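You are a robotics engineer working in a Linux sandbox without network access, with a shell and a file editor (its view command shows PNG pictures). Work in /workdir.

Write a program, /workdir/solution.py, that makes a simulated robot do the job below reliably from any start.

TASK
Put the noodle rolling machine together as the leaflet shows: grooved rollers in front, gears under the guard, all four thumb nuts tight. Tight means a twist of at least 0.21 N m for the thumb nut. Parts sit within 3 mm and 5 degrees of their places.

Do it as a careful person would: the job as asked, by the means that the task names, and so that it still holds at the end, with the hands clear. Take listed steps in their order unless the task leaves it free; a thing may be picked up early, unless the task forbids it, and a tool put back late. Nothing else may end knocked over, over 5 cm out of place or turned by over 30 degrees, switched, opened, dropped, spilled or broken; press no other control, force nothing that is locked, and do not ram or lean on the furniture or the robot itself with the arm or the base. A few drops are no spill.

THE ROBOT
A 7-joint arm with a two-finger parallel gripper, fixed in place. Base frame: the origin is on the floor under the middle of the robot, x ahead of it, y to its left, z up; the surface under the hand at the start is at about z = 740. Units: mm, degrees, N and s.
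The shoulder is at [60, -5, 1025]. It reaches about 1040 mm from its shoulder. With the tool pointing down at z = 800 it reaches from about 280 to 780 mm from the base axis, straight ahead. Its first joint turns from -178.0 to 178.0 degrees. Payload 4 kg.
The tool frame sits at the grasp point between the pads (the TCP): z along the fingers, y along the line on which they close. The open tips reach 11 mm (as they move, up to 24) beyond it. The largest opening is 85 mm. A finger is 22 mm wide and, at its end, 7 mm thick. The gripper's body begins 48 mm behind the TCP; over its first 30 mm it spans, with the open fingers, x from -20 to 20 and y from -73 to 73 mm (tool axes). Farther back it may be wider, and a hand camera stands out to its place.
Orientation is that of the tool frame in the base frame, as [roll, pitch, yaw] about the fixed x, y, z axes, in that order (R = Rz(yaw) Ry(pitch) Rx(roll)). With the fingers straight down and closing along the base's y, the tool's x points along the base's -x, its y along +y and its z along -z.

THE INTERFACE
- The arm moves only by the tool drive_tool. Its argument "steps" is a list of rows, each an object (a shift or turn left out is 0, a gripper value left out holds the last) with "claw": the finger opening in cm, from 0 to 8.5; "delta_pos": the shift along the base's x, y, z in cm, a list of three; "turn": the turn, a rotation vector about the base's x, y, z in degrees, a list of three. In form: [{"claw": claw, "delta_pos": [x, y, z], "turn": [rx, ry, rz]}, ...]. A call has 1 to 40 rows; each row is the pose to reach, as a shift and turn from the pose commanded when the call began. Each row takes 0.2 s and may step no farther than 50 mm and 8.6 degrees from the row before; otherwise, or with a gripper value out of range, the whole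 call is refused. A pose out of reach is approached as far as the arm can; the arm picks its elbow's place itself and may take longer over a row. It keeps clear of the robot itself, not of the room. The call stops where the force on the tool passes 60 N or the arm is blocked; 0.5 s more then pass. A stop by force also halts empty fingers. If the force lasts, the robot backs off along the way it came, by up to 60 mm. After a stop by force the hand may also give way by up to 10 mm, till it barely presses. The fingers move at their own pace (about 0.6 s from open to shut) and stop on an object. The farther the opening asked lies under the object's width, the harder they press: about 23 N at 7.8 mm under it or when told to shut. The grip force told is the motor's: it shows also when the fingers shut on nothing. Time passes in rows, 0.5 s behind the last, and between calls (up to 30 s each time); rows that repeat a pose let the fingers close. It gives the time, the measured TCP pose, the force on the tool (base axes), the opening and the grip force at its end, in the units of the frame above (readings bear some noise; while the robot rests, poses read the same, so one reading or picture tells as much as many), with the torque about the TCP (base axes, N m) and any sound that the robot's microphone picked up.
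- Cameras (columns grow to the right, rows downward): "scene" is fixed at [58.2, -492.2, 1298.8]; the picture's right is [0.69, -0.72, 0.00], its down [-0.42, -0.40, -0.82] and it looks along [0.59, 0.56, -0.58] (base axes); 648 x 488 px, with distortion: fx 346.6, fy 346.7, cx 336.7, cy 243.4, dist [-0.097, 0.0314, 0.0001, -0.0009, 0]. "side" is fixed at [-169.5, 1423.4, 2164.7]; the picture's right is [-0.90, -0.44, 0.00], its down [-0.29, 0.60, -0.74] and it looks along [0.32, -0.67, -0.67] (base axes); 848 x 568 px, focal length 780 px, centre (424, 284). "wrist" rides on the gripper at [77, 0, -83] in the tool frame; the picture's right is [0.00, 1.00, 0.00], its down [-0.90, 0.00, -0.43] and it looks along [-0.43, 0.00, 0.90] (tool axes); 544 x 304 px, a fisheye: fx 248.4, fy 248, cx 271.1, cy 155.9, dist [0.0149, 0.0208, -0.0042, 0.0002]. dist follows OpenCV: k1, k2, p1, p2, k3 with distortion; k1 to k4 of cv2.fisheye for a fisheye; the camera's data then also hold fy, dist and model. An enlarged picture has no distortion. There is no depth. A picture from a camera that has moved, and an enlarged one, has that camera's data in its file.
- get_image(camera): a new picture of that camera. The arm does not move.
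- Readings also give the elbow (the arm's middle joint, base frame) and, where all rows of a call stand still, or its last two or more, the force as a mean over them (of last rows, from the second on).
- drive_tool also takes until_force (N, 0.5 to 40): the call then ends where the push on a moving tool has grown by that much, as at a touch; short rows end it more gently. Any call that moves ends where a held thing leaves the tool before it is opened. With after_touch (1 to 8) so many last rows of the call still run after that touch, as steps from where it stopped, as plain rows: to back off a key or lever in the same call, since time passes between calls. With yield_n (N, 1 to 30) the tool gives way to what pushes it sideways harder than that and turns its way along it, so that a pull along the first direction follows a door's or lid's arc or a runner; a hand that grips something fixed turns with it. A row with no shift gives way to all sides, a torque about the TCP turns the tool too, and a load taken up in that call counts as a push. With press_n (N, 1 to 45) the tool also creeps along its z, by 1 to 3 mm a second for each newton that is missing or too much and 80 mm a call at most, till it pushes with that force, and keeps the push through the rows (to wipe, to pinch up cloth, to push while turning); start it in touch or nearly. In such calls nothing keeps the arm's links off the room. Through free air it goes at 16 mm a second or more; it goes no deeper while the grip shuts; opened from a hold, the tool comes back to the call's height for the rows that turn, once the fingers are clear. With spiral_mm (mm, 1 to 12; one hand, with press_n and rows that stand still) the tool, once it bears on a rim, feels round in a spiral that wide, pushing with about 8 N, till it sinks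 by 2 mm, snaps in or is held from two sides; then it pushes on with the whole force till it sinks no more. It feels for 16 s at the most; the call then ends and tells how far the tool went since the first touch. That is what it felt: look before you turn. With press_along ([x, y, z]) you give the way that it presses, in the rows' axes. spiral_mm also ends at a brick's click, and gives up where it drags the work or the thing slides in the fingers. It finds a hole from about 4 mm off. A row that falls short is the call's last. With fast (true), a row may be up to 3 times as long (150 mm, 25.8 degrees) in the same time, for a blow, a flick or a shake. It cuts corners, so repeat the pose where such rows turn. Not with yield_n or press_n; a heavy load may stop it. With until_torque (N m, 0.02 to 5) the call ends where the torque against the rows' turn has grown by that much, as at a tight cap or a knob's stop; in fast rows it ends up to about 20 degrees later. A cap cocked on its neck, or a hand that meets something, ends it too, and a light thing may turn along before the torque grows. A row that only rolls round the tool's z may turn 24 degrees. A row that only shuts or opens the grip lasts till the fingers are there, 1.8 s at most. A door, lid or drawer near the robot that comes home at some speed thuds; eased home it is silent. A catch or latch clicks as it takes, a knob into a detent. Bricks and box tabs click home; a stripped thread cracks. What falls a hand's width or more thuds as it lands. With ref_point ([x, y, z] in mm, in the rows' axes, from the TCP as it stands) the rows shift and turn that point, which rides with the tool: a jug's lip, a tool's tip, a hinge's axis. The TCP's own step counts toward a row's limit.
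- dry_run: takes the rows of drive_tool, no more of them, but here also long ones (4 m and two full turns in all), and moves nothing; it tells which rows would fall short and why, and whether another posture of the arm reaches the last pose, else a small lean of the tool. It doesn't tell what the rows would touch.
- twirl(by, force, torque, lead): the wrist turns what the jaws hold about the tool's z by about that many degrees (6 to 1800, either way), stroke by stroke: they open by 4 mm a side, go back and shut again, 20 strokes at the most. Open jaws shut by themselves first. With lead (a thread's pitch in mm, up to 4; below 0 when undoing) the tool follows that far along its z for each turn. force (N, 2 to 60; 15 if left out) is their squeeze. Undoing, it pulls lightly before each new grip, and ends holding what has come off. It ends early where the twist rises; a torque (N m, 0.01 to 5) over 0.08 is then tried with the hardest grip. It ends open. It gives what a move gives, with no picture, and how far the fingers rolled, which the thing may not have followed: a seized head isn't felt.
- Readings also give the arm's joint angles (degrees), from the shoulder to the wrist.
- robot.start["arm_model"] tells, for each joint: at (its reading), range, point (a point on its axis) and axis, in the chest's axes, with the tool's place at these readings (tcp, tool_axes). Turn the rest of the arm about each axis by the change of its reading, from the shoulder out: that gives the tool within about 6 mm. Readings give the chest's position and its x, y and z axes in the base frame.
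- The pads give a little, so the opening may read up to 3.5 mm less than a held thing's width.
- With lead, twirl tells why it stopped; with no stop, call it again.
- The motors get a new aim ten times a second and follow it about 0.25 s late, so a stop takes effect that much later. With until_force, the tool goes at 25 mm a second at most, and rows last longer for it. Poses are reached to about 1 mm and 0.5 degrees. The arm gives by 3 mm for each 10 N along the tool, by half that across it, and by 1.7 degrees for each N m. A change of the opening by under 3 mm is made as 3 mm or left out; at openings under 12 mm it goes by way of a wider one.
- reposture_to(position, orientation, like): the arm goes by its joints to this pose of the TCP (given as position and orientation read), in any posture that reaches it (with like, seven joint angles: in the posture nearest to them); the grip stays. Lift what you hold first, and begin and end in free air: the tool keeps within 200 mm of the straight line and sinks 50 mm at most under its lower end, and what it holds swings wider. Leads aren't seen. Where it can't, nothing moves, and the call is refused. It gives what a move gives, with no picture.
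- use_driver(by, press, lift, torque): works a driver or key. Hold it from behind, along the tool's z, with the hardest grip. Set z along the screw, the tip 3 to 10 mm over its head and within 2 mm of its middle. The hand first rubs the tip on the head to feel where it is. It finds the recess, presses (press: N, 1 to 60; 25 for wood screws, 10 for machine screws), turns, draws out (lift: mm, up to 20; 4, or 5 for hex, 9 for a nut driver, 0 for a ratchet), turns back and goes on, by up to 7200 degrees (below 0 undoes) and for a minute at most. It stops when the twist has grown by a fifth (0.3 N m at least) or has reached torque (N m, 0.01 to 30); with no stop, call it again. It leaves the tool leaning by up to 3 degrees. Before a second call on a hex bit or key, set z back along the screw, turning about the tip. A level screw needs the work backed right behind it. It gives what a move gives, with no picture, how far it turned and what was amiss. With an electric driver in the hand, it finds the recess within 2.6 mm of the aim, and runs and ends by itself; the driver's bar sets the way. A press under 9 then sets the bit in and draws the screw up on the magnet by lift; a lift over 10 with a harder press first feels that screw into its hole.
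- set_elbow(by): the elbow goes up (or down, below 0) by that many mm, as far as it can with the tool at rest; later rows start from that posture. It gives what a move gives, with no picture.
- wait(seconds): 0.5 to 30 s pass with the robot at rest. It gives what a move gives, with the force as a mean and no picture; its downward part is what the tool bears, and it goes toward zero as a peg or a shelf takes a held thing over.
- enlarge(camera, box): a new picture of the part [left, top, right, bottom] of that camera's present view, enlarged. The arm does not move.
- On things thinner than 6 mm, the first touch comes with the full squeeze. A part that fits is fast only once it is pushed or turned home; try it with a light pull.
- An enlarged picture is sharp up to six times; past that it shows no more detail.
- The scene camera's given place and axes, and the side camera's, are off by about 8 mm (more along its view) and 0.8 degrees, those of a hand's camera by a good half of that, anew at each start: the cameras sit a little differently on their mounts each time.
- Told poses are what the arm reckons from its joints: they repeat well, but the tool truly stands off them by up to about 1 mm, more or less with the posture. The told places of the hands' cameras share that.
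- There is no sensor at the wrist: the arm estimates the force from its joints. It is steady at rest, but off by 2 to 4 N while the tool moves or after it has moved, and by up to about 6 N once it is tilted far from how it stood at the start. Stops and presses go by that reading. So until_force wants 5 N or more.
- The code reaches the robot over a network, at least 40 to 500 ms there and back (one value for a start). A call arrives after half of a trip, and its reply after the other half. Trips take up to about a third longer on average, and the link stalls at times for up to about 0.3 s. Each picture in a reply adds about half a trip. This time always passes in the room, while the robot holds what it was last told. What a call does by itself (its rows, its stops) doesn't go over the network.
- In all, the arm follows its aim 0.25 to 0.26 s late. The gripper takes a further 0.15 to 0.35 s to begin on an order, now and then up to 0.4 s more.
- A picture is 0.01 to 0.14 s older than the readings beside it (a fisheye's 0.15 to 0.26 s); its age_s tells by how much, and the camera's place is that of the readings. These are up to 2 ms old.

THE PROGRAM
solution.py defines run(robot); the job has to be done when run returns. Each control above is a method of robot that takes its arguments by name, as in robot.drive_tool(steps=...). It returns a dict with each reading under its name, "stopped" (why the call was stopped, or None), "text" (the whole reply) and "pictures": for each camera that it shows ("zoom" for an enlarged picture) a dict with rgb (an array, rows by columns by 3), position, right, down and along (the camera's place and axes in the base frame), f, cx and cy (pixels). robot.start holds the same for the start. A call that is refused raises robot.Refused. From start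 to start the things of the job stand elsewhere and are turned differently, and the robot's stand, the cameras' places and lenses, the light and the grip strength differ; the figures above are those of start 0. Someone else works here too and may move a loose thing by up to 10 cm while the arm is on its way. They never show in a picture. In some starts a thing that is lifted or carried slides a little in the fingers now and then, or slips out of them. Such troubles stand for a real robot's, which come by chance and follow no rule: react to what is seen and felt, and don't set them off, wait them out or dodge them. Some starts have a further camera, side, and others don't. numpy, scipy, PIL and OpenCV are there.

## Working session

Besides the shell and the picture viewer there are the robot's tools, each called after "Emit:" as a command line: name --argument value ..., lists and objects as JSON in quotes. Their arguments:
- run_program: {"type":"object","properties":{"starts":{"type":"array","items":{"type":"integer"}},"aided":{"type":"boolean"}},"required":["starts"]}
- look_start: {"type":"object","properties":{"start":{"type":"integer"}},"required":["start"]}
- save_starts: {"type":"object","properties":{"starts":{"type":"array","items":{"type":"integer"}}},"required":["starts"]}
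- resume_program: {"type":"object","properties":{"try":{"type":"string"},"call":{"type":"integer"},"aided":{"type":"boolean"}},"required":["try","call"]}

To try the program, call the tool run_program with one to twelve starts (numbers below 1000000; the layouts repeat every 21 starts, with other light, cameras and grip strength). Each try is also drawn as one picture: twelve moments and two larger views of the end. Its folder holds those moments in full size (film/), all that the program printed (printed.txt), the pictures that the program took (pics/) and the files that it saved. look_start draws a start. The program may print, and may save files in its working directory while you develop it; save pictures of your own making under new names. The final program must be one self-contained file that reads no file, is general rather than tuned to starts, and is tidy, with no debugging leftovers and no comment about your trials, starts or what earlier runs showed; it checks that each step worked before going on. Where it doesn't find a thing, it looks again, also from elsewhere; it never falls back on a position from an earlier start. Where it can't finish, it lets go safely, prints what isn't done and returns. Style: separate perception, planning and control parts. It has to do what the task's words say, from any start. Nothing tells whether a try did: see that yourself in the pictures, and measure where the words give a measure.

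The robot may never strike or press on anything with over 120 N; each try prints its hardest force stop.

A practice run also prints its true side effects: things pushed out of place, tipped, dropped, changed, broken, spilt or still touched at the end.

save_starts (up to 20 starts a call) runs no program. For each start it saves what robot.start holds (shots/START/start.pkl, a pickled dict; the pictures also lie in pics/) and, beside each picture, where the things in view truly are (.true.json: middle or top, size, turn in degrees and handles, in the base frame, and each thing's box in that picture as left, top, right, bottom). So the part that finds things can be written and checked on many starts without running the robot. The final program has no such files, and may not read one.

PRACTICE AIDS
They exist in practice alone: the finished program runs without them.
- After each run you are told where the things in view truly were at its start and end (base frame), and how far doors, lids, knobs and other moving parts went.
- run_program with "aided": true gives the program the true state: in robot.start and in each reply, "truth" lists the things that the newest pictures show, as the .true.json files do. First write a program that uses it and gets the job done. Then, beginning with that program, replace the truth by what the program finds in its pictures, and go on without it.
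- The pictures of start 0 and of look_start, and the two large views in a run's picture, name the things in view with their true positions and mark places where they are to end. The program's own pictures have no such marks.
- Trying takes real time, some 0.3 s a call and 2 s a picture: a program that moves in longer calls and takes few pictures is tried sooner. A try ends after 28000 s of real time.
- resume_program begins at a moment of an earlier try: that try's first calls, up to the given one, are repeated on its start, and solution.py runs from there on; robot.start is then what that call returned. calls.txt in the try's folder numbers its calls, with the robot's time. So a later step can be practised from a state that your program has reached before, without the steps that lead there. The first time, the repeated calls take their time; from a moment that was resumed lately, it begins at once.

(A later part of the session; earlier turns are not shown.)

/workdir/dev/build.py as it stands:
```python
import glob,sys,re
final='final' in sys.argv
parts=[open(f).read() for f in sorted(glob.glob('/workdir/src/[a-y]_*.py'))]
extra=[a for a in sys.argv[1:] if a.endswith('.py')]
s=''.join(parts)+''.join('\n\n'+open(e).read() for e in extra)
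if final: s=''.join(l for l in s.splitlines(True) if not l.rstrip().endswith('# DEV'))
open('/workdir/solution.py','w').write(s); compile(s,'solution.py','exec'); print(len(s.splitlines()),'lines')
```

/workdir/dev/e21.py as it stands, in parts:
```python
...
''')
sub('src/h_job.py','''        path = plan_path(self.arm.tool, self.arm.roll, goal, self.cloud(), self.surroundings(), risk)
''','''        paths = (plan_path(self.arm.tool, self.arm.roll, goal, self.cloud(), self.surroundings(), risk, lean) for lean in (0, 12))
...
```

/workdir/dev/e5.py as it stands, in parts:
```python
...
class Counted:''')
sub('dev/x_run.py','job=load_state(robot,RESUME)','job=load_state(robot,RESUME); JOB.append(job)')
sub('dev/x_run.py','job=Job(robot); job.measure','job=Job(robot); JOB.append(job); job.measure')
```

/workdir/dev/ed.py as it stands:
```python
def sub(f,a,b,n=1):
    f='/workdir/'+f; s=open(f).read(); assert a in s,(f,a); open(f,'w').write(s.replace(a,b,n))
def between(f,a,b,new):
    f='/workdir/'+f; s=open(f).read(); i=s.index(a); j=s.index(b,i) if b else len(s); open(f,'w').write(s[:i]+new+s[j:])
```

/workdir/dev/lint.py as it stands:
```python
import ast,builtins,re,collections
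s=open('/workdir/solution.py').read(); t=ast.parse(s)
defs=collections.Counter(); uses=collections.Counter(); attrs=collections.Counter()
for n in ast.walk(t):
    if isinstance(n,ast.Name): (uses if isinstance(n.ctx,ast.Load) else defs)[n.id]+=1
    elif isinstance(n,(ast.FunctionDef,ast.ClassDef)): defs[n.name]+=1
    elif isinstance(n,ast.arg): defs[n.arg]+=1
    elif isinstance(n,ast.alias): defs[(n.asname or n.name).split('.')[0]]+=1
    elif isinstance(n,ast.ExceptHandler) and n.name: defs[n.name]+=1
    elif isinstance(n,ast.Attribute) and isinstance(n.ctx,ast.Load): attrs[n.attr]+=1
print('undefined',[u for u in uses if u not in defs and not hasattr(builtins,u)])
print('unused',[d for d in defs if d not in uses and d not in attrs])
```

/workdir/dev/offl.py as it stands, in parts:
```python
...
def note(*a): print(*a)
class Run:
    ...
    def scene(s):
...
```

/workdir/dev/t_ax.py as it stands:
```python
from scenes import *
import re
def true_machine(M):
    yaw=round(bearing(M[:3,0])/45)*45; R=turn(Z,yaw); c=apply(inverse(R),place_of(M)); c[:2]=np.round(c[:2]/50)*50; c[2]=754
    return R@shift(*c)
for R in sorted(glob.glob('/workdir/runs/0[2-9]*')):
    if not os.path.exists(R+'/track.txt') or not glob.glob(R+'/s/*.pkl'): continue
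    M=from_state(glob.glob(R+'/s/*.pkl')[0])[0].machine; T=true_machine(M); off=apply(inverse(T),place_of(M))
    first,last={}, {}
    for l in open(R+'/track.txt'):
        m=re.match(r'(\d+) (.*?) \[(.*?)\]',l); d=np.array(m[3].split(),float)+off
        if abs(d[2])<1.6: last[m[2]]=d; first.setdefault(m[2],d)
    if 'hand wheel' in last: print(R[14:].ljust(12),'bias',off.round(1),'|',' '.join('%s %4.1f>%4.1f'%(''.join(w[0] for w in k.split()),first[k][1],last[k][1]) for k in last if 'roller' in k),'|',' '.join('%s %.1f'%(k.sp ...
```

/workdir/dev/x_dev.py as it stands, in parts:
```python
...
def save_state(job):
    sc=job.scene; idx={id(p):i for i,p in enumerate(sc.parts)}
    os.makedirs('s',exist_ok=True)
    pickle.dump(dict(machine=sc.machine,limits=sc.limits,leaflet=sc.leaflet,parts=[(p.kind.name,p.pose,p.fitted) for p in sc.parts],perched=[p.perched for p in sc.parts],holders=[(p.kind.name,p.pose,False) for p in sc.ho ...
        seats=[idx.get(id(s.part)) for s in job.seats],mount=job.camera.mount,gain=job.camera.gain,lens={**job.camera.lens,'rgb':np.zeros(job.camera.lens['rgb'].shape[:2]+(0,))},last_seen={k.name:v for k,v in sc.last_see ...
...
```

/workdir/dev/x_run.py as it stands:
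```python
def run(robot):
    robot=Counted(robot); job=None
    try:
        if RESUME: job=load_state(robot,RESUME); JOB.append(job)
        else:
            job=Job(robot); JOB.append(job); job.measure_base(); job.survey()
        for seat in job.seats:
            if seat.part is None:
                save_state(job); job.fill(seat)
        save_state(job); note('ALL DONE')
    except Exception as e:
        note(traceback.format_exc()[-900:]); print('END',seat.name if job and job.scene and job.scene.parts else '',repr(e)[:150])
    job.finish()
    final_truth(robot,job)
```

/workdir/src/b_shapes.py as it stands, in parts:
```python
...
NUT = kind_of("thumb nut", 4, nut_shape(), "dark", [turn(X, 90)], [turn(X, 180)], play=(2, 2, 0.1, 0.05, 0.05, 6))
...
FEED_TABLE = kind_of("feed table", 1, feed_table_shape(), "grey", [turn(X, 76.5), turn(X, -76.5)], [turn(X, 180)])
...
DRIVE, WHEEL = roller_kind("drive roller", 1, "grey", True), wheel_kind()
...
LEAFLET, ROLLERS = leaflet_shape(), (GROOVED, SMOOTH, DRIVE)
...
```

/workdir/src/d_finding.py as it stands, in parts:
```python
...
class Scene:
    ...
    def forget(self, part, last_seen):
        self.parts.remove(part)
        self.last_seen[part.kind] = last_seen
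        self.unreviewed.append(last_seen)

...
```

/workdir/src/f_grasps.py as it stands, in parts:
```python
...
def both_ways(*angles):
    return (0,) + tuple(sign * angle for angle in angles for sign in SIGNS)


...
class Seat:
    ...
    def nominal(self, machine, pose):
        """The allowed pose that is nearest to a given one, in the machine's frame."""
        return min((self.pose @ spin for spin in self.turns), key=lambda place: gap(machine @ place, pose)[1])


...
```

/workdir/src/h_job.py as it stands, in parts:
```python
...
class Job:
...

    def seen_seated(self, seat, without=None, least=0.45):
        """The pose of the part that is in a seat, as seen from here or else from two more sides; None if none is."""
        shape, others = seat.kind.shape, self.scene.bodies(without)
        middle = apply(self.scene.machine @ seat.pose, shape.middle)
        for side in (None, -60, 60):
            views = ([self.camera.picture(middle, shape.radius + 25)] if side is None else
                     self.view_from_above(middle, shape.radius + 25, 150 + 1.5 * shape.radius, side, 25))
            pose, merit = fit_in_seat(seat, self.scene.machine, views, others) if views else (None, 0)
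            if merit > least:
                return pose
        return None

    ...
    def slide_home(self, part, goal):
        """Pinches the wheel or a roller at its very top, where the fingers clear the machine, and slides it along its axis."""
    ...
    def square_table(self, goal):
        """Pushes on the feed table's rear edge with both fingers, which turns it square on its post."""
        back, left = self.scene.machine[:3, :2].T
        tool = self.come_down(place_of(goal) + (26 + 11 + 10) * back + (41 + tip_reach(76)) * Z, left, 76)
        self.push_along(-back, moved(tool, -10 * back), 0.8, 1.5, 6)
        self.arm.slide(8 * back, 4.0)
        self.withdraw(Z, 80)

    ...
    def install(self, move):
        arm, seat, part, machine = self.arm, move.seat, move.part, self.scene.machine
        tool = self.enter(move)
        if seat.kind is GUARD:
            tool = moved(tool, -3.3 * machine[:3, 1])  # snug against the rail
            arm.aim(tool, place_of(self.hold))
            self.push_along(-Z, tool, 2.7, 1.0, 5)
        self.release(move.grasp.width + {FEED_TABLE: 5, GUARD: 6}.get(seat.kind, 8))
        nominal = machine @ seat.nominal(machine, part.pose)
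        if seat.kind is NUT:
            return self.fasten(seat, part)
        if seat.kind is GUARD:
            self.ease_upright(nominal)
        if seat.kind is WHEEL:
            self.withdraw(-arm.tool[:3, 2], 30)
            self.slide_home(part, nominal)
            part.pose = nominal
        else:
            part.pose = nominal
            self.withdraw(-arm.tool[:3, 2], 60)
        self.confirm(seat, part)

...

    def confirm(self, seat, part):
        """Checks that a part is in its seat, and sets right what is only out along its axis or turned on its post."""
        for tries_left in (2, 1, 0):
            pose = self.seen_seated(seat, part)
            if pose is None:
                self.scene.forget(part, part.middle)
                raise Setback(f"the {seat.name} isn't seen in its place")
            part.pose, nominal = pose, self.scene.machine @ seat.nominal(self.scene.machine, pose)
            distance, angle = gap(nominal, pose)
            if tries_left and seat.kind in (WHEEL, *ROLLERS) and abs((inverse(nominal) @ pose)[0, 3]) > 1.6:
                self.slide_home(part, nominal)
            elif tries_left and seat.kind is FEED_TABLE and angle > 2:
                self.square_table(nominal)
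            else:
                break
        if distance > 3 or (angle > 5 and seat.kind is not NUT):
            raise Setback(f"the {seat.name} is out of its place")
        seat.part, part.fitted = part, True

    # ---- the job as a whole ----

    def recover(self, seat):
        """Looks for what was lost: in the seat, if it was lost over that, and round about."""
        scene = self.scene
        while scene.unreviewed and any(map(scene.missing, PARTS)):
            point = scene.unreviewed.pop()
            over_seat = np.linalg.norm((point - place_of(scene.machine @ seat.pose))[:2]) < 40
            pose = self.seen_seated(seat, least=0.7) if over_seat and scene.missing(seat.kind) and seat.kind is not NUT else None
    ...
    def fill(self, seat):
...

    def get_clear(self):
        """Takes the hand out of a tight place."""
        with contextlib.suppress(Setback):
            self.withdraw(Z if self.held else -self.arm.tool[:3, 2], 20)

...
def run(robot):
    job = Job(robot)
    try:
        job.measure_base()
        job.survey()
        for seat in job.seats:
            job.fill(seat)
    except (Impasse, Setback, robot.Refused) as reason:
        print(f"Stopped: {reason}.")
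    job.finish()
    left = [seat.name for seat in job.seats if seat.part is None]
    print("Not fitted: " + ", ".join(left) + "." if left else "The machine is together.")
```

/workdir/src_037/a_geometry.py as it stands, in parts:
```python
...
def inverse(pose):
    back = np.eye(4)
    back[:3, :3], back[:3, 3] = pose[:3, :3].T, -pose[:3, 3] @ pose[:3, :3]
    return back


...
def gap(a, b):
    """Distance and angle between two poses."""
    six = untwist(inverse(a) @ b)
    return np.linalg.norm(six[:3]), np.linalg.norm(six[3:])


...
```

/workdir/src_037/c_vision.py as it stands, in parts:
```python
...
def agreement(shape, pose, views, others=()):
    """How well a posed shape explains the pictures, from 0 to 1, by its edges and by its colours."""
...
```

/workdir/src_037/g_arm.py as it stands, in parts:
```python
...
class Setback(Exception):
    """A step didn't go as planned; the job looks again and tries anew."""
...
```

```bash
cd /workdir; grep -n "def seats_of_leaflet" -A50 src/f_grasps.py; grep -n "def fit_in_seat" -A22 src/*.py; cat dev/x_dev.py
```

```text
147:def seats_of_leaflet():
148-    """The places of the parts, in the leaflet's order."""
149-    def at(x, y, z):
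150-        return shift(x, y, z) @ turn(Z, -90)
151-
152-    ends, sides, rows = [np.eye(4), turn(Z, 180)], {"left": STUD_Y, "right": -STUD_Y}, {"front": -1, "rear": 1}
153-    seats = [Seat(f"{side} frame", FRAME, at(0, y, 0), STUD_TOP, ends) for side, y in sides.items()]
154-    for name, kind, x, z in (("lower front", GROOVED, -SLOT_X, LOWER_AXLE), ("lower rear", SMOOTH, SLOT_X, LOWER_AXLE),
155-                             ("upper front", GROOVED, -SLOT_X, UPPER_AXLE), ("drive", DRIVE, SLOT_X, UPPER_AXLE)):
156-        seats.append(Seat(f"{name} roller", kind, at(x, 0, z), FRAME_TOP + 6 - z, ROLLS))
157-    corners = [(f"{row} {side}", sign, y) for (side, y), (row, sign) in itertools.product(sides.items(), rows.items())]
158-    drive, lip = seats[-1], shift(14, 0, 0)
159-    seats += [Seat(f"{name} block", BLOCK, at(sign * SLOT_X, y, UPPER_AXLE + 6), 17, twins(BLOCK.shape),
160-                   let_go=shift(z=6), guide=seats[y < 0], press=0) for name, sign, y in corners]
161-    seats += [Seat(f"{side} bar", BAR, at(0, y, FRAME_TOP), STUD_TOP - FRAME_TOP, twins(BAR.shape))
162-              for side, y in sides.items()]
163-    seats += [Seat(f"{name} nut", NUT, at(sign * STUD_X, y, BAR_TOP), STUD_TOP - BAR_TOP - 8,
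164-                   [turn(Z, yaw) for yaw in range(0, 360, 30)], let_go=shift(z=8)) for name, sign, y in corners]
165-    return seats + [
166-        Seat("feed table", FEED_TABLE, at(POST_X, 0, 0), 5, ends, let_go=shift(z=POST_TOP - 5) @ turn(X, -4)),
167-        Seat("gear guard", GUARD, at(0, -111.5, 0), 82, ends[:1], press=0,
168-             let_go=shift(-1.2, 0, 2) @ lip @ turn(Y, 6) @ inverse(lip)),
169-        Seat("hand wheel", WHEEL, at(SLOT_X, SHAFT_SHOULDER + 13.5, UPPER_AXLE), 24,
170-             [turn(X, roll) for roll in range(0, 360, 15)], -Y, shift(-6), drive, 0)]
171-
172-
173-@dataclass
174-class Move:
175-    """Taking a part with a grasp, from fingers opened so wide, and leaving it at a pose: in a seat or on the bench."""
176-    part: Thing
177-    grasp: Grasp
178-    opening: float
179-    goal: np.ndarray
180-    seat: Seat = None
181-    attempts: int = 0
182-
183-
184-def fit_in_seat(seat, machine, views, others):
185-    """The pose of a part in a seat that best explains the views, and how well it does."""
186-    shape = seat.kind.shape
187-    places = [machine @ seat.pose @ spin for spin in (seat.turns if seat.kind is WHEEL else seat.turns[:1])]
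188-    nominal = max(places, key=lambda place: agreement(shape, place, views, others))
189-    spread = np.array(seat.kind.play) * [0.6, 0.4, 0, 0, 0, 0.3] + [0, 0, 0.1, 0.03, 0.03, 0]
190-    pose = max((fit(shape, nominal @ shift(along), views, level_frame(nominal), spread, others)
191-                for along in (both_ways(5) if seat.kind in ROLLERS else [0])), key=lambda place: agreement(shape, place, views, others))
192-    note('  inspect %.2f' % agreement(shape, pose, views, others), untwist(inverse(nominal) @ pose))  # DEV
193-    dump('inspect', views, [(shape, pose)], others)  # DEV
194-    return pose, agreement(shape, pose, views, others)
195-
196-
197-def settled(kind, pose, bench):
src/f_grasps.py:184:def fit_in_seat(seat, machine, views, others):
src/f_grasps.py-185-    """The pose of a part in a seat that best explains the views, and how well it does."""
src/f_grasps.py-186-    shape = seat.kind.shape
src/f_grasps.py-187-    places = [machine @ seat.pose @ spin for spin in (seat.turns if seat.kind is WHEEL else seat.turns[:1])]
src/f_grasps.py-188-    nominal = max(places, key=lambda place: agreement(shape, place, views, others))
src/f_grasps.py-189-    spread = np.array(seat.kind.play) * [0.6, 0.4, 0, 0, 0, 0.3] + [0, 0, 0.1, 0.03, 0.03, 0]
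src/f_grasps.py-190-    pose = max((fit(shape, nominal @ shift(along), views, level_frame(nominal), spread, others)
src/f_grasps.py-191-                for along in (both_ways(5) if seat.kind in ROLLERS else [0])), key=lambda place: agreement(shape, place, views, others))
src/f_grasps.py-192-    note('  inspect %.2f' % agreement(shape, pose, views, others), untwist(inverse(nominal) @ pose))  # DEV
src/f_grasps.py-193-    dump('inspect', views, [(shape, pose)], others)  # DEV
src/f_grasps.py-194-    return pose, agreement(shape, pose, views, others)
src/f_grasps.py-195-
src/f_grasps.py-196-
src/f_grasps.py-197-def settled(kind, pose, bench):
src/f_grasps.py-198-    """The pose in which a part comes to rest when it is let go just so; its given pose if that isn't on the bench."""
src/f_grasps.py-199-    if kind not in (BLOCK, BAR, NUT):
src/f_grasps.py-200-        return pose
src/f_grasps.py-201-    up = max(np.vstack([np.eye(3), -np.eye(3)]), key=lambda axis: axis @ (pose[2, :3] / np.ptp(kind.shape.wire, axis=0)))
src/f_grasps.py-202-    if kind is NUT and not up[2]:
src/f_grasps.py-203-        up = unit(pose[2, :3] * [1, 1, 0])
src/f_grasps.py-204-    up = pose[:3, :3] @ up
src/f_grasps.py-205-    tilt = turn(unit(np.cross(up, Z)), angle_between(up, Z)) @ moved(pose, -place_of(pose))
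src/f_grasps.py-206-    return moved(resting(kind.shape, tilt), np.r_[apply(pose, kind.shape.middle)[:2], bench[2, 3]])
import pickle, os, traceback
np.set_printoptions(precision=2, suppress=True, linewidth=250)
COUNT=[0]; CALLS=[0]; LOG=[]
def note(*a):
    LOG.append(' '.join(str(x) for x in a)); open('log.txt','a').write('[%d] %s\n'%(CALLS[0],LOG[-1].replace('stopped in row','row').replace('the force on the tool changed by as much as was asked; the commanded pose now lies on the row\'s line, as far along as the tool got','force')))
KINDS={k.name:k for k in PARTS+[RACK,STAND]}
SHAPES={id(k.shape):k.name for k in KINDS.values()}; SHAPES[id(BASE)]='base'; SHAPES[id(LEAFLET)]='leaflet'
def dump(tag,views,bodies,others=()):
    os.makedirs('d',exist_ok=True)
    for v in views:
        COUNT[0]+=1; name='d/%03d_%d_%s'%(COUNT[0],CALLS[0],tag)
        pk=lambda L:[(SHAPES.get(id(s)),p) for s,p in L if id(s) in SHAPES]
        pickle.dump(dict(png=cv2.imencode('.png',v.rgb)[1],f=v.focal,c=v.centre,pose=v.pose,gain=v.gain,tool=v.screens[0][1],opening=2*abs(v.screens[0][0].solids[2].middle[1])-7.3,bodies=pk(bodies),others=pk(others)),open(name+'.pkl','wb'))
JOB=[]; TR={}
def track(t):
    job=JOB[0]; M=job.scene.machine
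    for k in (t['things'] if isinstance(t,dict) else t):
        if k['name'] not in KINDS: continue
        c=apply(inverse(M),k['centre']); d,s=min(((c-apply(s.pose,s.kind.shape.middle),s) for s in job.seats if s.kind.name==k['name']),key=lambda x:np.linalg.norm(x[0]))
        if np.linalg.norm(d)<9 and ('roller' in s.name or s.kind in (GUARD,WHEEL,FEED_TABLE)) and TR.get(s.name)!=k['centre']:
            TR[s.name]=k['centre']; open('track.txt','a').write('%d %s %s %s\n'%(CALLS[0],s.name,d.round(1),k.get('yaw')))
class Counted:
    def __init__(s,r): s.r=r; s.start=r.start; s.Refused=r.Refused
    def __getattr__(s,n):
        f=getattr(s.r,n)
        def g(**k):
            CALLS[0]+=1; out=f(**k)
            snd=[l for l in out.get('text','').splitlines() if 'sound' in l.lower() or 'heard' in l.lower()]
            if snd: note('   SOUND',snd)
            if 'joint angles' in out and n!='enlarge': open('q.txt','a').write('%d %s t=%.1f %s %s q=%s el=%s F=%s w=%s %s\n'%(CALLS[0],n,out['time_s'],out['position'],out['orientation'],out['joint angles'],out['elbow'],out['force'],out['gripper_width'],out['stopped'] or ''))
            if out.get('truth') and JOB and JOB[0].scene and JOB[0].scene.leaflet is not None: track(out['truth'])
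            return out
        return g
def save_state(job):
    sc=job.scene; idx={id(p):i for i,p in enumerate(sc.parts)}
    os.makedirs('s',exist_ok=True)
    pickle.dump(dict(machine=sc.machine,limits=sc.limits,leaflet=sc.leaflet,parts=[(p.kind.name,p.pose,p.fitted) for p in sc.parts],perched=[p.perched for p in sc.parts],holders=[(p.kind.name,p.pose,False) for p in sc.holders],
        seats=[idx.get(id(s.part)) for s in job.seats],mount=job.camera.mount,gain=job.camera.gain,lens={**job.camera.lens,'rgb':np.zeros(job.camera.lens['rgb'].shape[:2]+(0,))},last_seen={k.name:v for k,v in sc.last_seen.items()},reply={k:v for k,v in job.arm.reply.items() if k!='pictures'},calls=CALLS[0]),open('s/%d.pkl'%CALLS[0],'wb'))
def load_state(robot,path):
    d=pickle.load(open(path,'rb')); job=Job.__new__(Job); job.arm=Arm(robot); job.arm.reply=robot.start if 'joint angles' in robot.start else d['reply']
    cam=job.camera=HandCamera.__new__(HandCamera); cam.arm,cam.lens,cam.mount,cam.gain=job.arm,d['lens'],d['mount'],d['gain']
    sc=job.scene=Scene(d['machine']); sc.limits,sc.leaflet,sc.unseen=d['limits'],d['leaflet'],[]
    sc.parts=[Thing(KINDS[n],p,f) for n,p,f in d['parts']]; sc.holders=[Thing(KINDS[n],p) for n,p,f in d['holders']]
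    for p,k in zip(sc.parts,d.get('perched',[])): p.perched=k
    sc.last_seen={KINDS[k]:v for k,v in d.get('last_seen',{}).items()}
    job.seats=seats_of_leaflet(); job.held=job.hold=None
    for s,i in zip(job.seats,d['seats']): s.part=None if i is None else sc.parts[i]
    CALLS[0]=d['calls']
    return job
def final_truth(robot,job):
    T={}
    for cam in ('scene','wrist','side'):
        try: r=robot.get_image(camera=cam)
        except Exception: continue
        t=r.get('truth') or []
        for k in (t['things'] if isinstance(t,dict) else t): T[(k['name'],tuple(k['centre']))]=k
    if not T or not job.scene: return
    M=job.scene.machine; rows=[]
    for k in T.values():
        if k['name'] not in KINDS: continue
        c=apply(inverse(M),k['centre']); d,s=min(((c-apply(s.pose,s.kind.shape.middle),s) for s in job.seats if s.kind.name==k['name']),key=lambda x:np.linalg.norm(x[0])); rows.append((s.name,d,k['centre']))
    m=np.median([d for _,d,_ in rows],axis=0)
    note('TRUTH n=%d bias'%len(rows),m.round(1),[(n,(d-m).round(1).tolist() if np.linalg.norm(d)<20 else c) for n,d,c in rows if np.linalg.norm(d-m)>1.7])
```

```bash
cd /workdir; cat runs/041_start38/track.txt; grep -n -B1 -A14 "right bar <-" runs/041_start38/log.txt | cut -c1-220; grep -A16 "lower rear roller <-" runs/041_start38/log.txt | cut -c1-200; cd dev; OMP_NUM_THREADS=1 timeout 300 python t_ax.py
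```

```text
106 lower front roller [-0.1 -0.  -0. ] -45.0
141 lower rear roller [ 0.7 -0.1  0.1] -45.0
160 upper front roller [-0.2 -0.  -0. ] -45.0
216 drive roller [-0.1 -0.2  0. ] -45.0
217 lower rear roller [-0.  -0.8  0.1] -45.0
217 drive roller [0.7 0.5 0. ] -45.0
344 upper front roller [-0.2 -1.4 -0. ] -45.0
344 lower front roller [-0.1 -1.4 -0. ] -45.0
344 lower rear roller [-0.  -2.2  0.1] -45.0
344 drive roller [ 0.7 -0.9  0.1] -45.0
506 upper front roller [-0.2 -1.4 -1. ] -45.0
506 lower rear roller [-0.7 -2.9  0.1] -45.0
596 drive roller [ 0.7 -0.9 -0.9] -45.0
597 lower rear roller [-0.  -2.2  0.1] -45.0
597 drive roller [-0.8 -0.9  0. ] -45.0
597 feed table [ 0.1 -0.6 -0.9] -47.0
598 lower rear roller [-0.7 -2.9  0.1] -45.0
633 gear guard [-0.5 -3.1  1.1] -45.0
634 gear guard [-0.5 -4.5  1.1] -45.0
635 gear guard [-1.2 -5.2  1.1] -45.0
636 gear guard [-0.5 -5.9  1.1] -45.0
640 gear guard [ 0.2 -5.2  1.1] -45.0
641 gear guard [ 0.2 -3.8  0.1] -45.0
642 gear guard [ 0.2 -1.  -0.9] -45.0
643 gear guard [ 0.2  0.4 -0.9] -45.0
700 drive roller [ 0.7 -0.9 -0.9] -45.0
700 hand wheel [ 0.7  3.8 -1. ] -45.0
710 drive roller [ 0.7 -0.9  0.1] -45.0
711 hand wheel [ 0.7  1.  -0. ] -45.0
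712 hand wheel [ 0.7 -0.4 -0. ] -45.0
713 drive roller [ 0.7 -0.9 -0.9] -45.0
713 hand wheel [ 0.7 -0.4 -1. ] -45.0
140-[328]   inspect 0.92 [ 0.41 -1.13 -0.05  0.    0.   -0.  ]
141:[328] right bar <- clamp bar [433.47 193.94 746.91] seat w 17.8 31.8 lean 0 skew 0 t 703.9
142-[331]   see clamp bar 0.98 [ 0.17  0.33 -0.11 -0.06 -0.    0.01]
143-[333]   at grasp [-0.51  0.04  0.51  0.19  0.15  0.03] None
144-[334]   closed 18.0 43.6 [-0.29 -0.16 -0.69  0.19  0.15  0.03] [-0.7 -0.4 -0.9]
145-[337]   hold 1.03 [ 0.22 -0.11 -0.23 -0.08  0.08 -0.29] width 18.0 F [-0.1 -1.4 -3.3]
146-[338]   machine [-0.2   0.08  0.1  -0.03 -0.05 -0.1 ]
147-[342]   aimed [-0.03 -0.06 -0.22  0.11  0.18 -0.24]
148-[343]     push left 0.7 off [ 0.79  0.16 -0.69] F [-1.8 -0.8  3.9] None
149-[346]   inspect 0.94 [ 0.43 -0.12 -0.07  0.01  0.   -0.11]
150-[346] front left nut <- thumb nut [505.3  203.35 748.46] seat w 29 43.0 lean 0 skew 0 t 737.7
151-[350]   see thumb nut 0.97 [-0.05  0.12  0.02 -0.01  0.   -1.93]
152-[352]   at grasp [ 0.47 -0.79  0.55  0.1   0.09 -0.1 ] None
153-[353]   closed 28.1 43.7 [ 0.21 -0.96  0.25 -0.1  -0.31 -0.1 ] [-0.6 -1.4 -1.7]
154-[357]   hold 0.95 [-0.22 -0.25  0.43 -0.94  0.76  0.  ] width 28.1 F [-0.4  0.1 -1.8]
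155-[358]   machine [ 0.42 -0.19 -0.12 -0.03  0.06 -0.1 ]
[109] lower rear roller <- smooth roller [115.35 690.57 764.75] seat w 32 46.0 lean 12 skew 0 t 254.0
[112]   see smooth roller 0.81 [ 0.17  0.57 -0.16  0.    0.06 -0.11]
[114]   at grasp [ 0.08 -0.87 -0.06  0.1   0.09  0.07] None
[115]   closed 31.7 43.9 [ 0.19 -0.62 -0.42  0.1   0.09  0.07] [-0.1  0.7 -0.3]
[116] SETBACK the smooth roller slipped out of the fingers
[122]   found smooth roller [115.91 690.98 764.74] 0 False m84
[122]   review [115.43 691.13 814.55] missing []
[122] lower rear roller <- smooth roller [115.91 690.98 764.74] seat w 32 46.0 lean 12 skew 0 t 280.3
[125]   see smooth roller 0.82 [-0.28  0.   -0.17 -0.    0.07  0.02]
[127]   at grasp [-0.85 -0.47 -0.01 -0.1   0.01 -0.16] None
[128]   closed 32.0 43.3 [-0.85 -0.41 -0.3  -0.2  -0.01 -0.06] [-0.7  0.7  0.1]
[131]   hold 1.00 [-0.71 -0.04  0.34  0.12  0.97  0.09] width 31.7 F [-1.7 -0.3 -3.6]
[132]   machine [-0.18 -0.1  -0.39  0.04 -0.1  -0.05]
[139]   aimed [-0.45 -0.52 -0.37 -0.26 -0.22  0.07]
[141]     push left 1.9 off [-0.13  0.7  -1.85] F [-1.9 -0.5  2.8] None
[144]   inspect 0.96 [0.16 0.53 0.04 0.   0.   0.1 ]
[144] upper front roller <- grooved roller [ 46.41 587.89 764.74] seat w 32 46.0 lean 0 skew 0 t 323.7
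[147]   see grooved roller 0.82 [ 0.42 -0.04 -0.49  0.    0.04 -0.12]
[149]   at grasp [-0.55 -0.36  0.41  0.1   0.12 -0.18] None
[150]   closed 31.7 43.7 [-0.61 -0.44  0.41  0.1   0.12 -0.18] [-1.7 -1.9 -0.2]
[153]   hold 0.98 [-0.3  -0.06 -0.1  -0.18 -0.28  0.24] width 31.7 F [-1.1  0.  -5. ]
[154]   machine [-0.24  0.3   0.07  0.06  0.02 -0.  ]
[159]   aimed [ 0.59  0.19 -0.42  0.06  0.02 -0.07]
[160]     push left -0.0 off [-0.05  0.35  0.03] F [-0.6  2.2 -0.3] None
027_start0   bias [-0.1  0.1  0.1] | lfr -0.1>-0.1 lrr  1.1> 1.1 ufr  0.9> 0.9 dr  1.1> 1.1 | table 0.3 guard 1.4 wheel 1.0
027_start14  bias [ 0.1  0.2 -0. ] | lfr  0.1> 0.1 lrr -0.2>-0.2 ufr -1.0>-1.0 dr -0.3>-0.3 | table 0.5 guard 2.3 wheel 0.8
027_start17  bias [-0.8  0.7 -0.2] | lfr  0.2> 0.2 lrr -1.3> 0.8 ufr  0.2>-0.5 dr  0.7> 0.7 | table 0.7 guard 3.4 wheel 1.5
027_start18  bias [-0.8 -0.7  0.5] | lfr -0.0>-0.0 lrr  1.0> 1.0 ufr -0.0>-0.0 dr  1.0> 1.0 | table 1.1 guard 3.4 wheel 1.3
027_start4   bias [-0.3  0.6 -0.3] | lfr  0.1> 0.1 lrr -0.4>-0.4 ufr  0.2> 0.2 dr  0.2>-0.5 | table 1.4 guard 2.2 wheel 1.2
030_start6   bias [ 0.5 -0.1 -0.3] | lfr  0.3> 0.3 ufr -0.4>-0.4 lrr -0.3>-0.3 dr  1.0> 1.0 | table 1.1 guard 1.7 wheel 0.3
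032_start1   bias [ 0.5  0.4 -0.1] | lfr -0.1>-0.1 lrr  1.2> 1.2 ufr -0.1>-0.1 dr  1.2> 1.2 | table 1.1 guard 1.4 wheel 1.0
032_start10  bias [ 0.4 -1.4  0. ] | lfr  0.0> 0.0 lrr  0.2> 0.2 ufr  0.0> 0.7 dr  0.8> 0.1 | table 0.8 guard 0.7 wheel 0.7
032_start3   bias [0.2 0.4 1.7] | lfr  0.0> 0.0 lrr  1.0> 0.0 ufr  1.0> 1.0 dr  1.0> 1.0 | table 1.0 guard 2.2 wheel 0.9
032_start7   bias [-0.7 -0.4  0.4] | lfr -0.5>-0.5 lrr -0.6>-0.6 ufr -1.3>-0.6 dr  0.7> 0.7 | table 1.4 guard 1.6 wheel 1.5
032_start9   bias [ 0.3 -0.  -0.5] | lfr -0.4>-0.4 lrr -1.9>-1.2 ufr -0.4>-0.4 dr  0.1> 0.1 | table 0.8 guard 1.0 wheel 1.3
033_start15  bias [-0.  -0.1  0.2] | lfr  0.9> 0.9 lrr  0.2> 0.2 ufr -0.5>-0.5 dr -0.0>-0.7 | table 0.3 guard 0.7 wheel 1.4
033_start23  bias [0.5 0.5 0.4] | lfr  0.0> 0.0 lrr  0.0> 0.0 ufr  0.0> 0.0 dr  1.0> 0.0 | table 1.4 guard 1.7 wheel 1.0
033_start26  bias [-0.1  0.8  0.4] | lfr  0.9> 0.9 lrr  0.1> 1.5 ufr  0.2>-0.5 dr  1.4> 0.7 | table 0.9 guard 1.3 wheel 0.4
033_start34  bias [ 0.2  0.4 -0.4] | lfr  0.0> 0.0 lrr  1.0> 1.0 ufr  0.0> 0.0 dr  1.0> 1.0 | table 0.1 guard 1.2 wheel 0.9
033_start8   bias [0.7 0.4 0.1] | lfr -0.5>-0.5 lrr  0.3> 0.3 ufr  0.2> 0.2 dr  0.2>-0.5 | table 1.3 guard 1.4 wheel 0.5
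035_start33  bias [ 0.5 -0.3 -0.3] | lfr  0.0> 0.0 ufr  0.0> 0.0 lrr  0.1> 0.1 dr  1.1> 0.1 | table 0.1 guard 2.3 wheel 1.1
036_start32  bias [ 0.3  0.5 -0.5] | lfr -0.0>-0.0 lrr  0.1> 0.1 ufr -0.0>-0.0 dr  1.1> 0.1 | table 1.2 guard 1.3 wheel 0.8
039_start29  bias [-1.   0.6  0.4] | lfr  0.2> 0.2 lrr -0.4>-0.4 ufr -0.5>-0.5 dr  0.3> 0.3 | table 1.0 guard 1.5 wheel 0.3
039_start31  bias [0.1 0.3 0.1] | lfr -0.6> 0.2 lrr -0.5> 0.2 ufr  0.2>-0.5 dr  0.0> 0.0 | table 0.9 guard 1.9 wheel 1.2
039_start41  bias [-0.7 -1.4  0.4] | lfr -0.1>-0.1 lrr -1.1>-1.1 ufr  0.8> 0.8 dr  0.9> 0.9 | table 1.1 guard 1.1 wheel 0.6
039_start46  bias [-0.2 -0.4  0.8] | lfr  0.8> 0.8 lrr -0.4>-0.4 ufr  0.2> 0.2 dr -1.3>-1.3 | table 0.9 guard 1.1 wheel 0.9
039_start49  bias [ 0.6  0.3 -0.3] | lfr  0.8> 0.8 lrr  0.2> 0.2 ufr -0.5> 0.2 dr  0.8> 0.8 | table 0.9 guard 1.4 wheel 1.0
041_start18  bias [-0.8 -0.7  0.6] | lfr -0.0>-0.0 lrr  1.0> 1.0 ufr -0.0>-0.0 dr  1.0>-0.0 | table 0.2 guard 1.2 wheel 0.4
041_start20  bias [-0.1  0.4 -0.2] | lfr  1.1> 0.1 lrr -0.1>-0.1 ufr  0.0> 0.1 dr  0.9> 0.9 | table 0.8 guard 1.3 wheel 0.7
041_start25  bias [ 0.  -0.2  0.7] | lfr -0.5>-0.5 lrr -0.5>-0.5 ufr -0.5>-0.5 dr -1.4>-3.5 | table 0.7 guard 0.7 wheel 0.9
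041_start30  bias [ 0.2  0.4 -0.3] | lfr -0.4> 0.3 lrr -0.4>-0.4 ufr  0.3> 0.3 dr  0.3>-3.3 | table 0.9 guard 2.0 wheel 1.5
041_start36  bias [ 1.   0.9 -0.5] | lfr -0.5>-0.5 lrr  0.2> 0.9 ufr  0.9> 0.9 dr  2.2> 0.7 | table 1.3 guard 1.2 wheel 0.8
041_start38  bias [0.  0.2 1. ] | lfr  0.2>-1.2 lrr  0.1>-2.7 ufr  0.2>-1.2 dr  0.0>-0.7 | table 0.4 guard 0.7 wheel 0.7
```

```bash
cd /workdir/dev; cat > e22.py <<'EOF'
from ed import *
between('src/h_job.py','    def confirm(self, seat, part):','    # ---- the job as a whole ----','''    def place_in(self, seat, part):
        """Where a part that sits in a seat belongs."""
        return self.scene.machine @ seat.nominal(self.scene.machine, part.pose)

    def sits_right(self, seat, part):
        distance, angle = gap(self.place_in(seat, part), part.pose)
        return distance < 3 and (angle < 5 or seat.kind is NUT)

    def adjust(self, seat, part):
        """Sets right a seated part that is out along its axis or turned on its post; tells whether it was."""
        place = self.place_in(seat, part)
        if seat.kind in (WHEEL, *ROLLERS) and abs((inverse(place) @ part.pose)[0, 3]) > 1.3:
            self.slide_home(part, place)
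        elif seat.kind is FEED_TABLE and gap(place, part.pose)[1] > 2:
            self.square_table(place)
        else:
            return False
        return True

    def confirm(self, seat, part):
        """Checks that a part is in its seat, and adjusts it there."""
        for tries_left in (2, 1, 0):
            pose = self.seen_seated(seat, part)
            if pose is None:
                self.scene.forget(part, part.middle)
                raise Setback(f"the {seat.name} isn't seen in its place")
            part.pose = pose
            if not (tries_left and self.adjust(seat, part)):
                break
        if not self.sits_right(seat, part):
            raise Setback(f"the {seat.name} is out of its place")
        seat.part, part.fitted = part, True

''')
sub('src/h_job.py','''        nominal = machine @ seat.nominal(machine, part.pose)
        if seat.kind is NUT:''','''        nominal = self.place_in(seat, part)
        if seat.kind is NUT:''')
sub('src/h_job.py','''    def get_clear(self):''','''    def check_shaft(self):
        """Looks again at the drive roller and the wheel, which may push each other along, until both are in place."""
        seats = [seat for seat in self.seats if seat.kind in (DRIVE, WHEEL)]
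        for tries_left in (3, 2, 1, 0):
            adjusted = False
            for seat in seats:
                pose = self.seen_seated(seat, seat.part, sides=(0, -60, 60))
                if pose is not None:
                    seat.part.pose = pose
                    adjusted |= bool(tries_left) and self.adjust(seat, seat.part)
            if not adjusted:
                return

    def get_clear(self):''')
sub('src/h_job.py','''    def seen_seated(self, seat, without=None, least=0.45):
        """The pose of the part that is in a seat, as seen from here or else from two more sides; None if none is."""''','''    def seen_seated(self, seat, without=None, least=0.45, sides=(None, -60, 60)):
        """The pose of the part in a seat, as seen from the first side that shows it (None: from here); None if none does."""''')
sub('src/h_job.py','''        for side in (None, -60, 60):''','''        for side in sides:''')
sub('src/h_job.py','''            job.fill(seat)
    except (Impasse''','''            job.fill(seat)
        job.check_shaft()
    except (Impasse''')
sub('src/h_job.py','''if seat.part is None]
    print("Not fitted: "''','''if seat.part is None or not job.sits_right(seat, seat.part)]
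    print("Not in place: "''')
sub('src/f_grasps.py','''(both_ways(5) if seat.kind in ROLLERS else [0])), key=lambda place: agreement(shape, place, views, others))''','''(both_ways(5) if seat.kind in (WHEEL, *ROLLERS) else [0])),
               key=lambda place: agreement(shape, place, views, others))''')
sub('dev/x_run.py','''        save_state(job); note('ALL DONE')''','''        save_state(job); job.check_shaft(); note('ALL DONE', [s.name for s in job.seats if not job.sits_right(s,s.part)])''')
EOF
python e22.py; grep -n "def nominal" -A8 ../src/f_grasps.py; ./b.sh x_run.py 041_start30/s/619.pkl; tail -3 ../runs/041_start30/calls.txt; grep -n "^619\|^ *619" ../runs/041_start30/calls.txt | cut -c1-150
```

```text
142:    def nominal(self, machine, pose):
143-        """The allowed pose that is nearest to a given one, in the machine's frame."""
144-        return min((self.pose @ spin for spin in self.turns), key=lambda place: gap(machine @ place, pose)[1])
145-
146-
147-def seats_of_leaflet():
148-    """The places of the parts, in the leaflet's order."""
149-    def at(x, y, z):
150-        return shift(x, y, z) @ turn(Z, -90)
2563 lines
622 1417.6 s get_image
623 1417.7 s get_image
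624 1417.8 s get_image
619:619 1413.3 s enlarge
```

Emit:
resume_program --try "041_start30" --call 619 --aided true

```text
start 30: the program ran to its end; ended at 1467 s after 35 calls; force stops 0; side effects: none; picture: runs/042_start30/film.png
truly, at the start (base frame, mm): side frame middle [652.0, 240.0, 787.0], turned -45.0 degrees; clamp bar middle [389.0, 184.0, 746.0], turned 83.0 degrees; side frame middle [685.0, 190.0, 787.0], turned -42.0 degrees; clamp bar middle [502.0, 110.0, 746.0], turned 114.0 degrees; grooved roller middle [121.0, 423.0, 764.0], turned -37.0 degrees; grooved roller middle [159.0, 473.0, 764.0], turned -37.0 degrees; smooth roller middle [197.0, 522.0, 764.0], turned -37.0 degrees; drive roller middle [222.0, 581.0, 764.0], turned -37.0 degrees; bearing block middle [419.0, 531.0, 751.0], turned -22.0 degrees; bearing block middle [796.0, 74.0, 751.0], turned -154.0 degrees; bearing block middle [644.0, -138.0, 751.0], turned -58.0 degrees; bearing block middle [564.0, 404.0, 751.0], turned -163.0 degrees; gear guard middle [681.0, 91.0, 786.0], turned -51.0 degrees; feed table middle [256.0, 689.0, 771.0], turned -41.0 degrees; hand wheel middle [475.0, 815.0, 782.0], turned -65.0 degrees; thumb nut middle [541.0, 39.0, 747.0], turned -31.0 degrees
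truly, at the end (base frame, mm): side frame middle [368.0, 409.0, 801.0], turned -45.0 degrees; clamp bar middle [480.0, 299.0, 854.0], turned 135.0 degrees; side frame middle [480.0, 298.0, 801.0], turned -45.0 degrees; clamp bar middle [369.0, 409.0, 854.0], turned 135.0 degrees; grooved roller middle [406.0, 330.0, 819.0], turned -45.0 degrees; grooved roller middle [405.0, 329.0, 788.0], turned -45.0 degrees; smooth roller middle [449.0, 372.0, 788.0], turned -45.0 degrees; drive roller middle [437.0, 383.0, 819.0], turned -45.0 degrees; bearing block middle [389.0, 430.0, 836.0], turned -45.0 degrees; bearing block middle [501.0, 319.0, 836.0], turned 135.0 degrees; bearing block middle [346.0, 388.0, 836.0], turned -45.0 degrees; bearing block middle [460.0, 276.0, 836.0], turned -45.0 degrees; gear guard middle [501.0, 275.0, 800.0], turned -45.0 degrees; feed table middle [479.0, 408.0, 785.0], turned 136.0 degrees; hand wheel middle [358.0, 461.0, 819.0], turned -45.0 degrees; thumb nut middle [415.0, 456.0, 868.0], turned 121.0 degrees
```

```bash
cd /workdir; cat runs/042_start30/log.txt | cut -c1-200; cat runs/042_start30/track.txt; cat runs/042_start30/printed.txt
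```

```text
[621]   inspect 0.96 [ 2.73 -0.59  0.02 -0.    0.    0.03]
[627]   home 31.6 2.733404744154243 [ 0.42 -0.17 -0.39  0.    0.4  -0.07] [ 1.1 -0.6  0.4]
[628]     push left 0.8 off [ 0.82 -0.09 -0.39] F [ 1.4 -1.8 -0.1] None
[629]     push left -1.0 off [-1.02  0.33 -0.39] F [ 0.7 -0.7 -0.6] None
[633]   inspect 0.67 [-5.1  -0.41 -0.49 -0.   -0.06  0.03]
[642]   home 16.0 -5.10123629707001 [-0.43  0.17 -0.1   0.16  0.2   0.03] [-0.4 -1.  -0.2]
[643]     push left -0.1 off [0.21 0.09 0.1 ] F [-1.1  0.   0.1] None
[643]     push left -0.1 off [0.21 0.09 0.1 ] F [-1.1  0.   0.1] None
[647]   inspect 0.91 [-0.11 -1.16 -0.05 -0.    0.    0.07]
[649]   inspect 0.73 [0.06 0.9  0.3  0.   0.   0.01]
[649] ALL DONE []
[654] TRUTH n=17 bias [-0.5 -0.1  0.4] []
620 upper front roller [ 0.2 -0.1  0.3] -45.0
620 lower front roller [-1.2 -0.1  1.3] -45.0
620 lower rear roller [ 0.3 -0.8  1.4] -45.0
620 drive roller [-0.4 -3.7  0.4] -45.0
620 gear guard [-1.4  1.1  0.5] -45.0
620 feed table [-1.  -0.5  0.4] 136.0
620 hand wheel [-0.6  1.   0.2] -45.0
627 drive roller [-0.4 -3.7  1.4] -45.0
628 drive roller [-0.4 -0.9  0.4] -45.0
628 hand wheel [-1.3  3.1  0.2] -45.0
629 drive roller [-0.4  0.6  0.4] -45.0
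629 hand wheel [-1.3  4.6  0.2] -45.0
630 hand wheel [-0.6  5.3  0.2] -45.0
643 hand wheel [-1.3  0.3  0.2] -45.0
```

View /workdir/runs/042_start30/film.png

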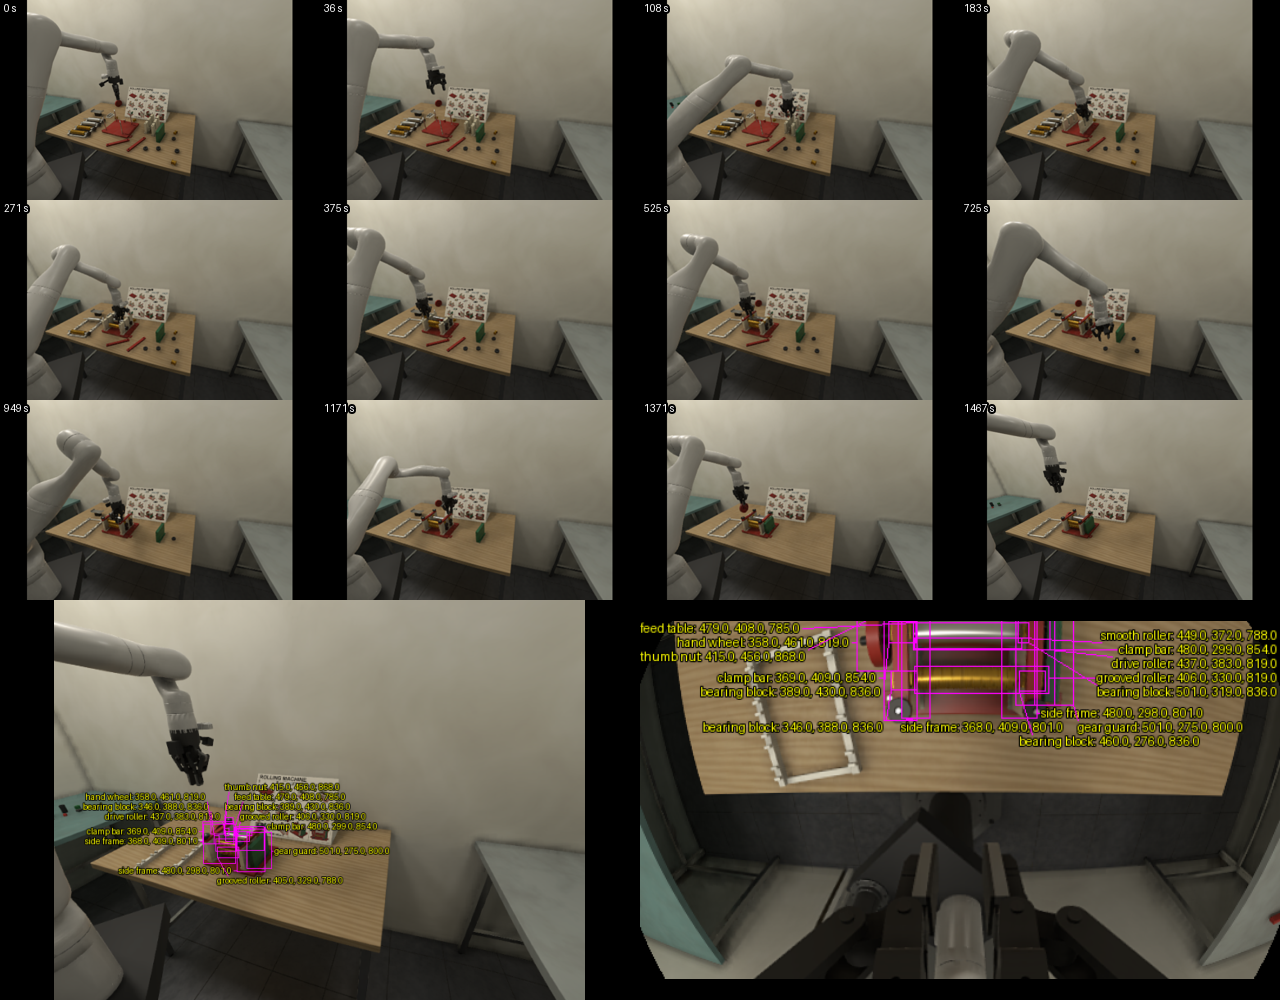

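```bash
cd /workdir; cp -r src src_042; python dev/build.py final; python dev/lint.py; grep -c "" solution.py; grep -n "note(\|dump(\|DEV" solution.py; python -c "import solution; print('ok')"; awk 'length>140' solution.py | wc -l
```

```text
2451 lines
undefined []
unused ['__init__', '_']
2451
ok
0
```

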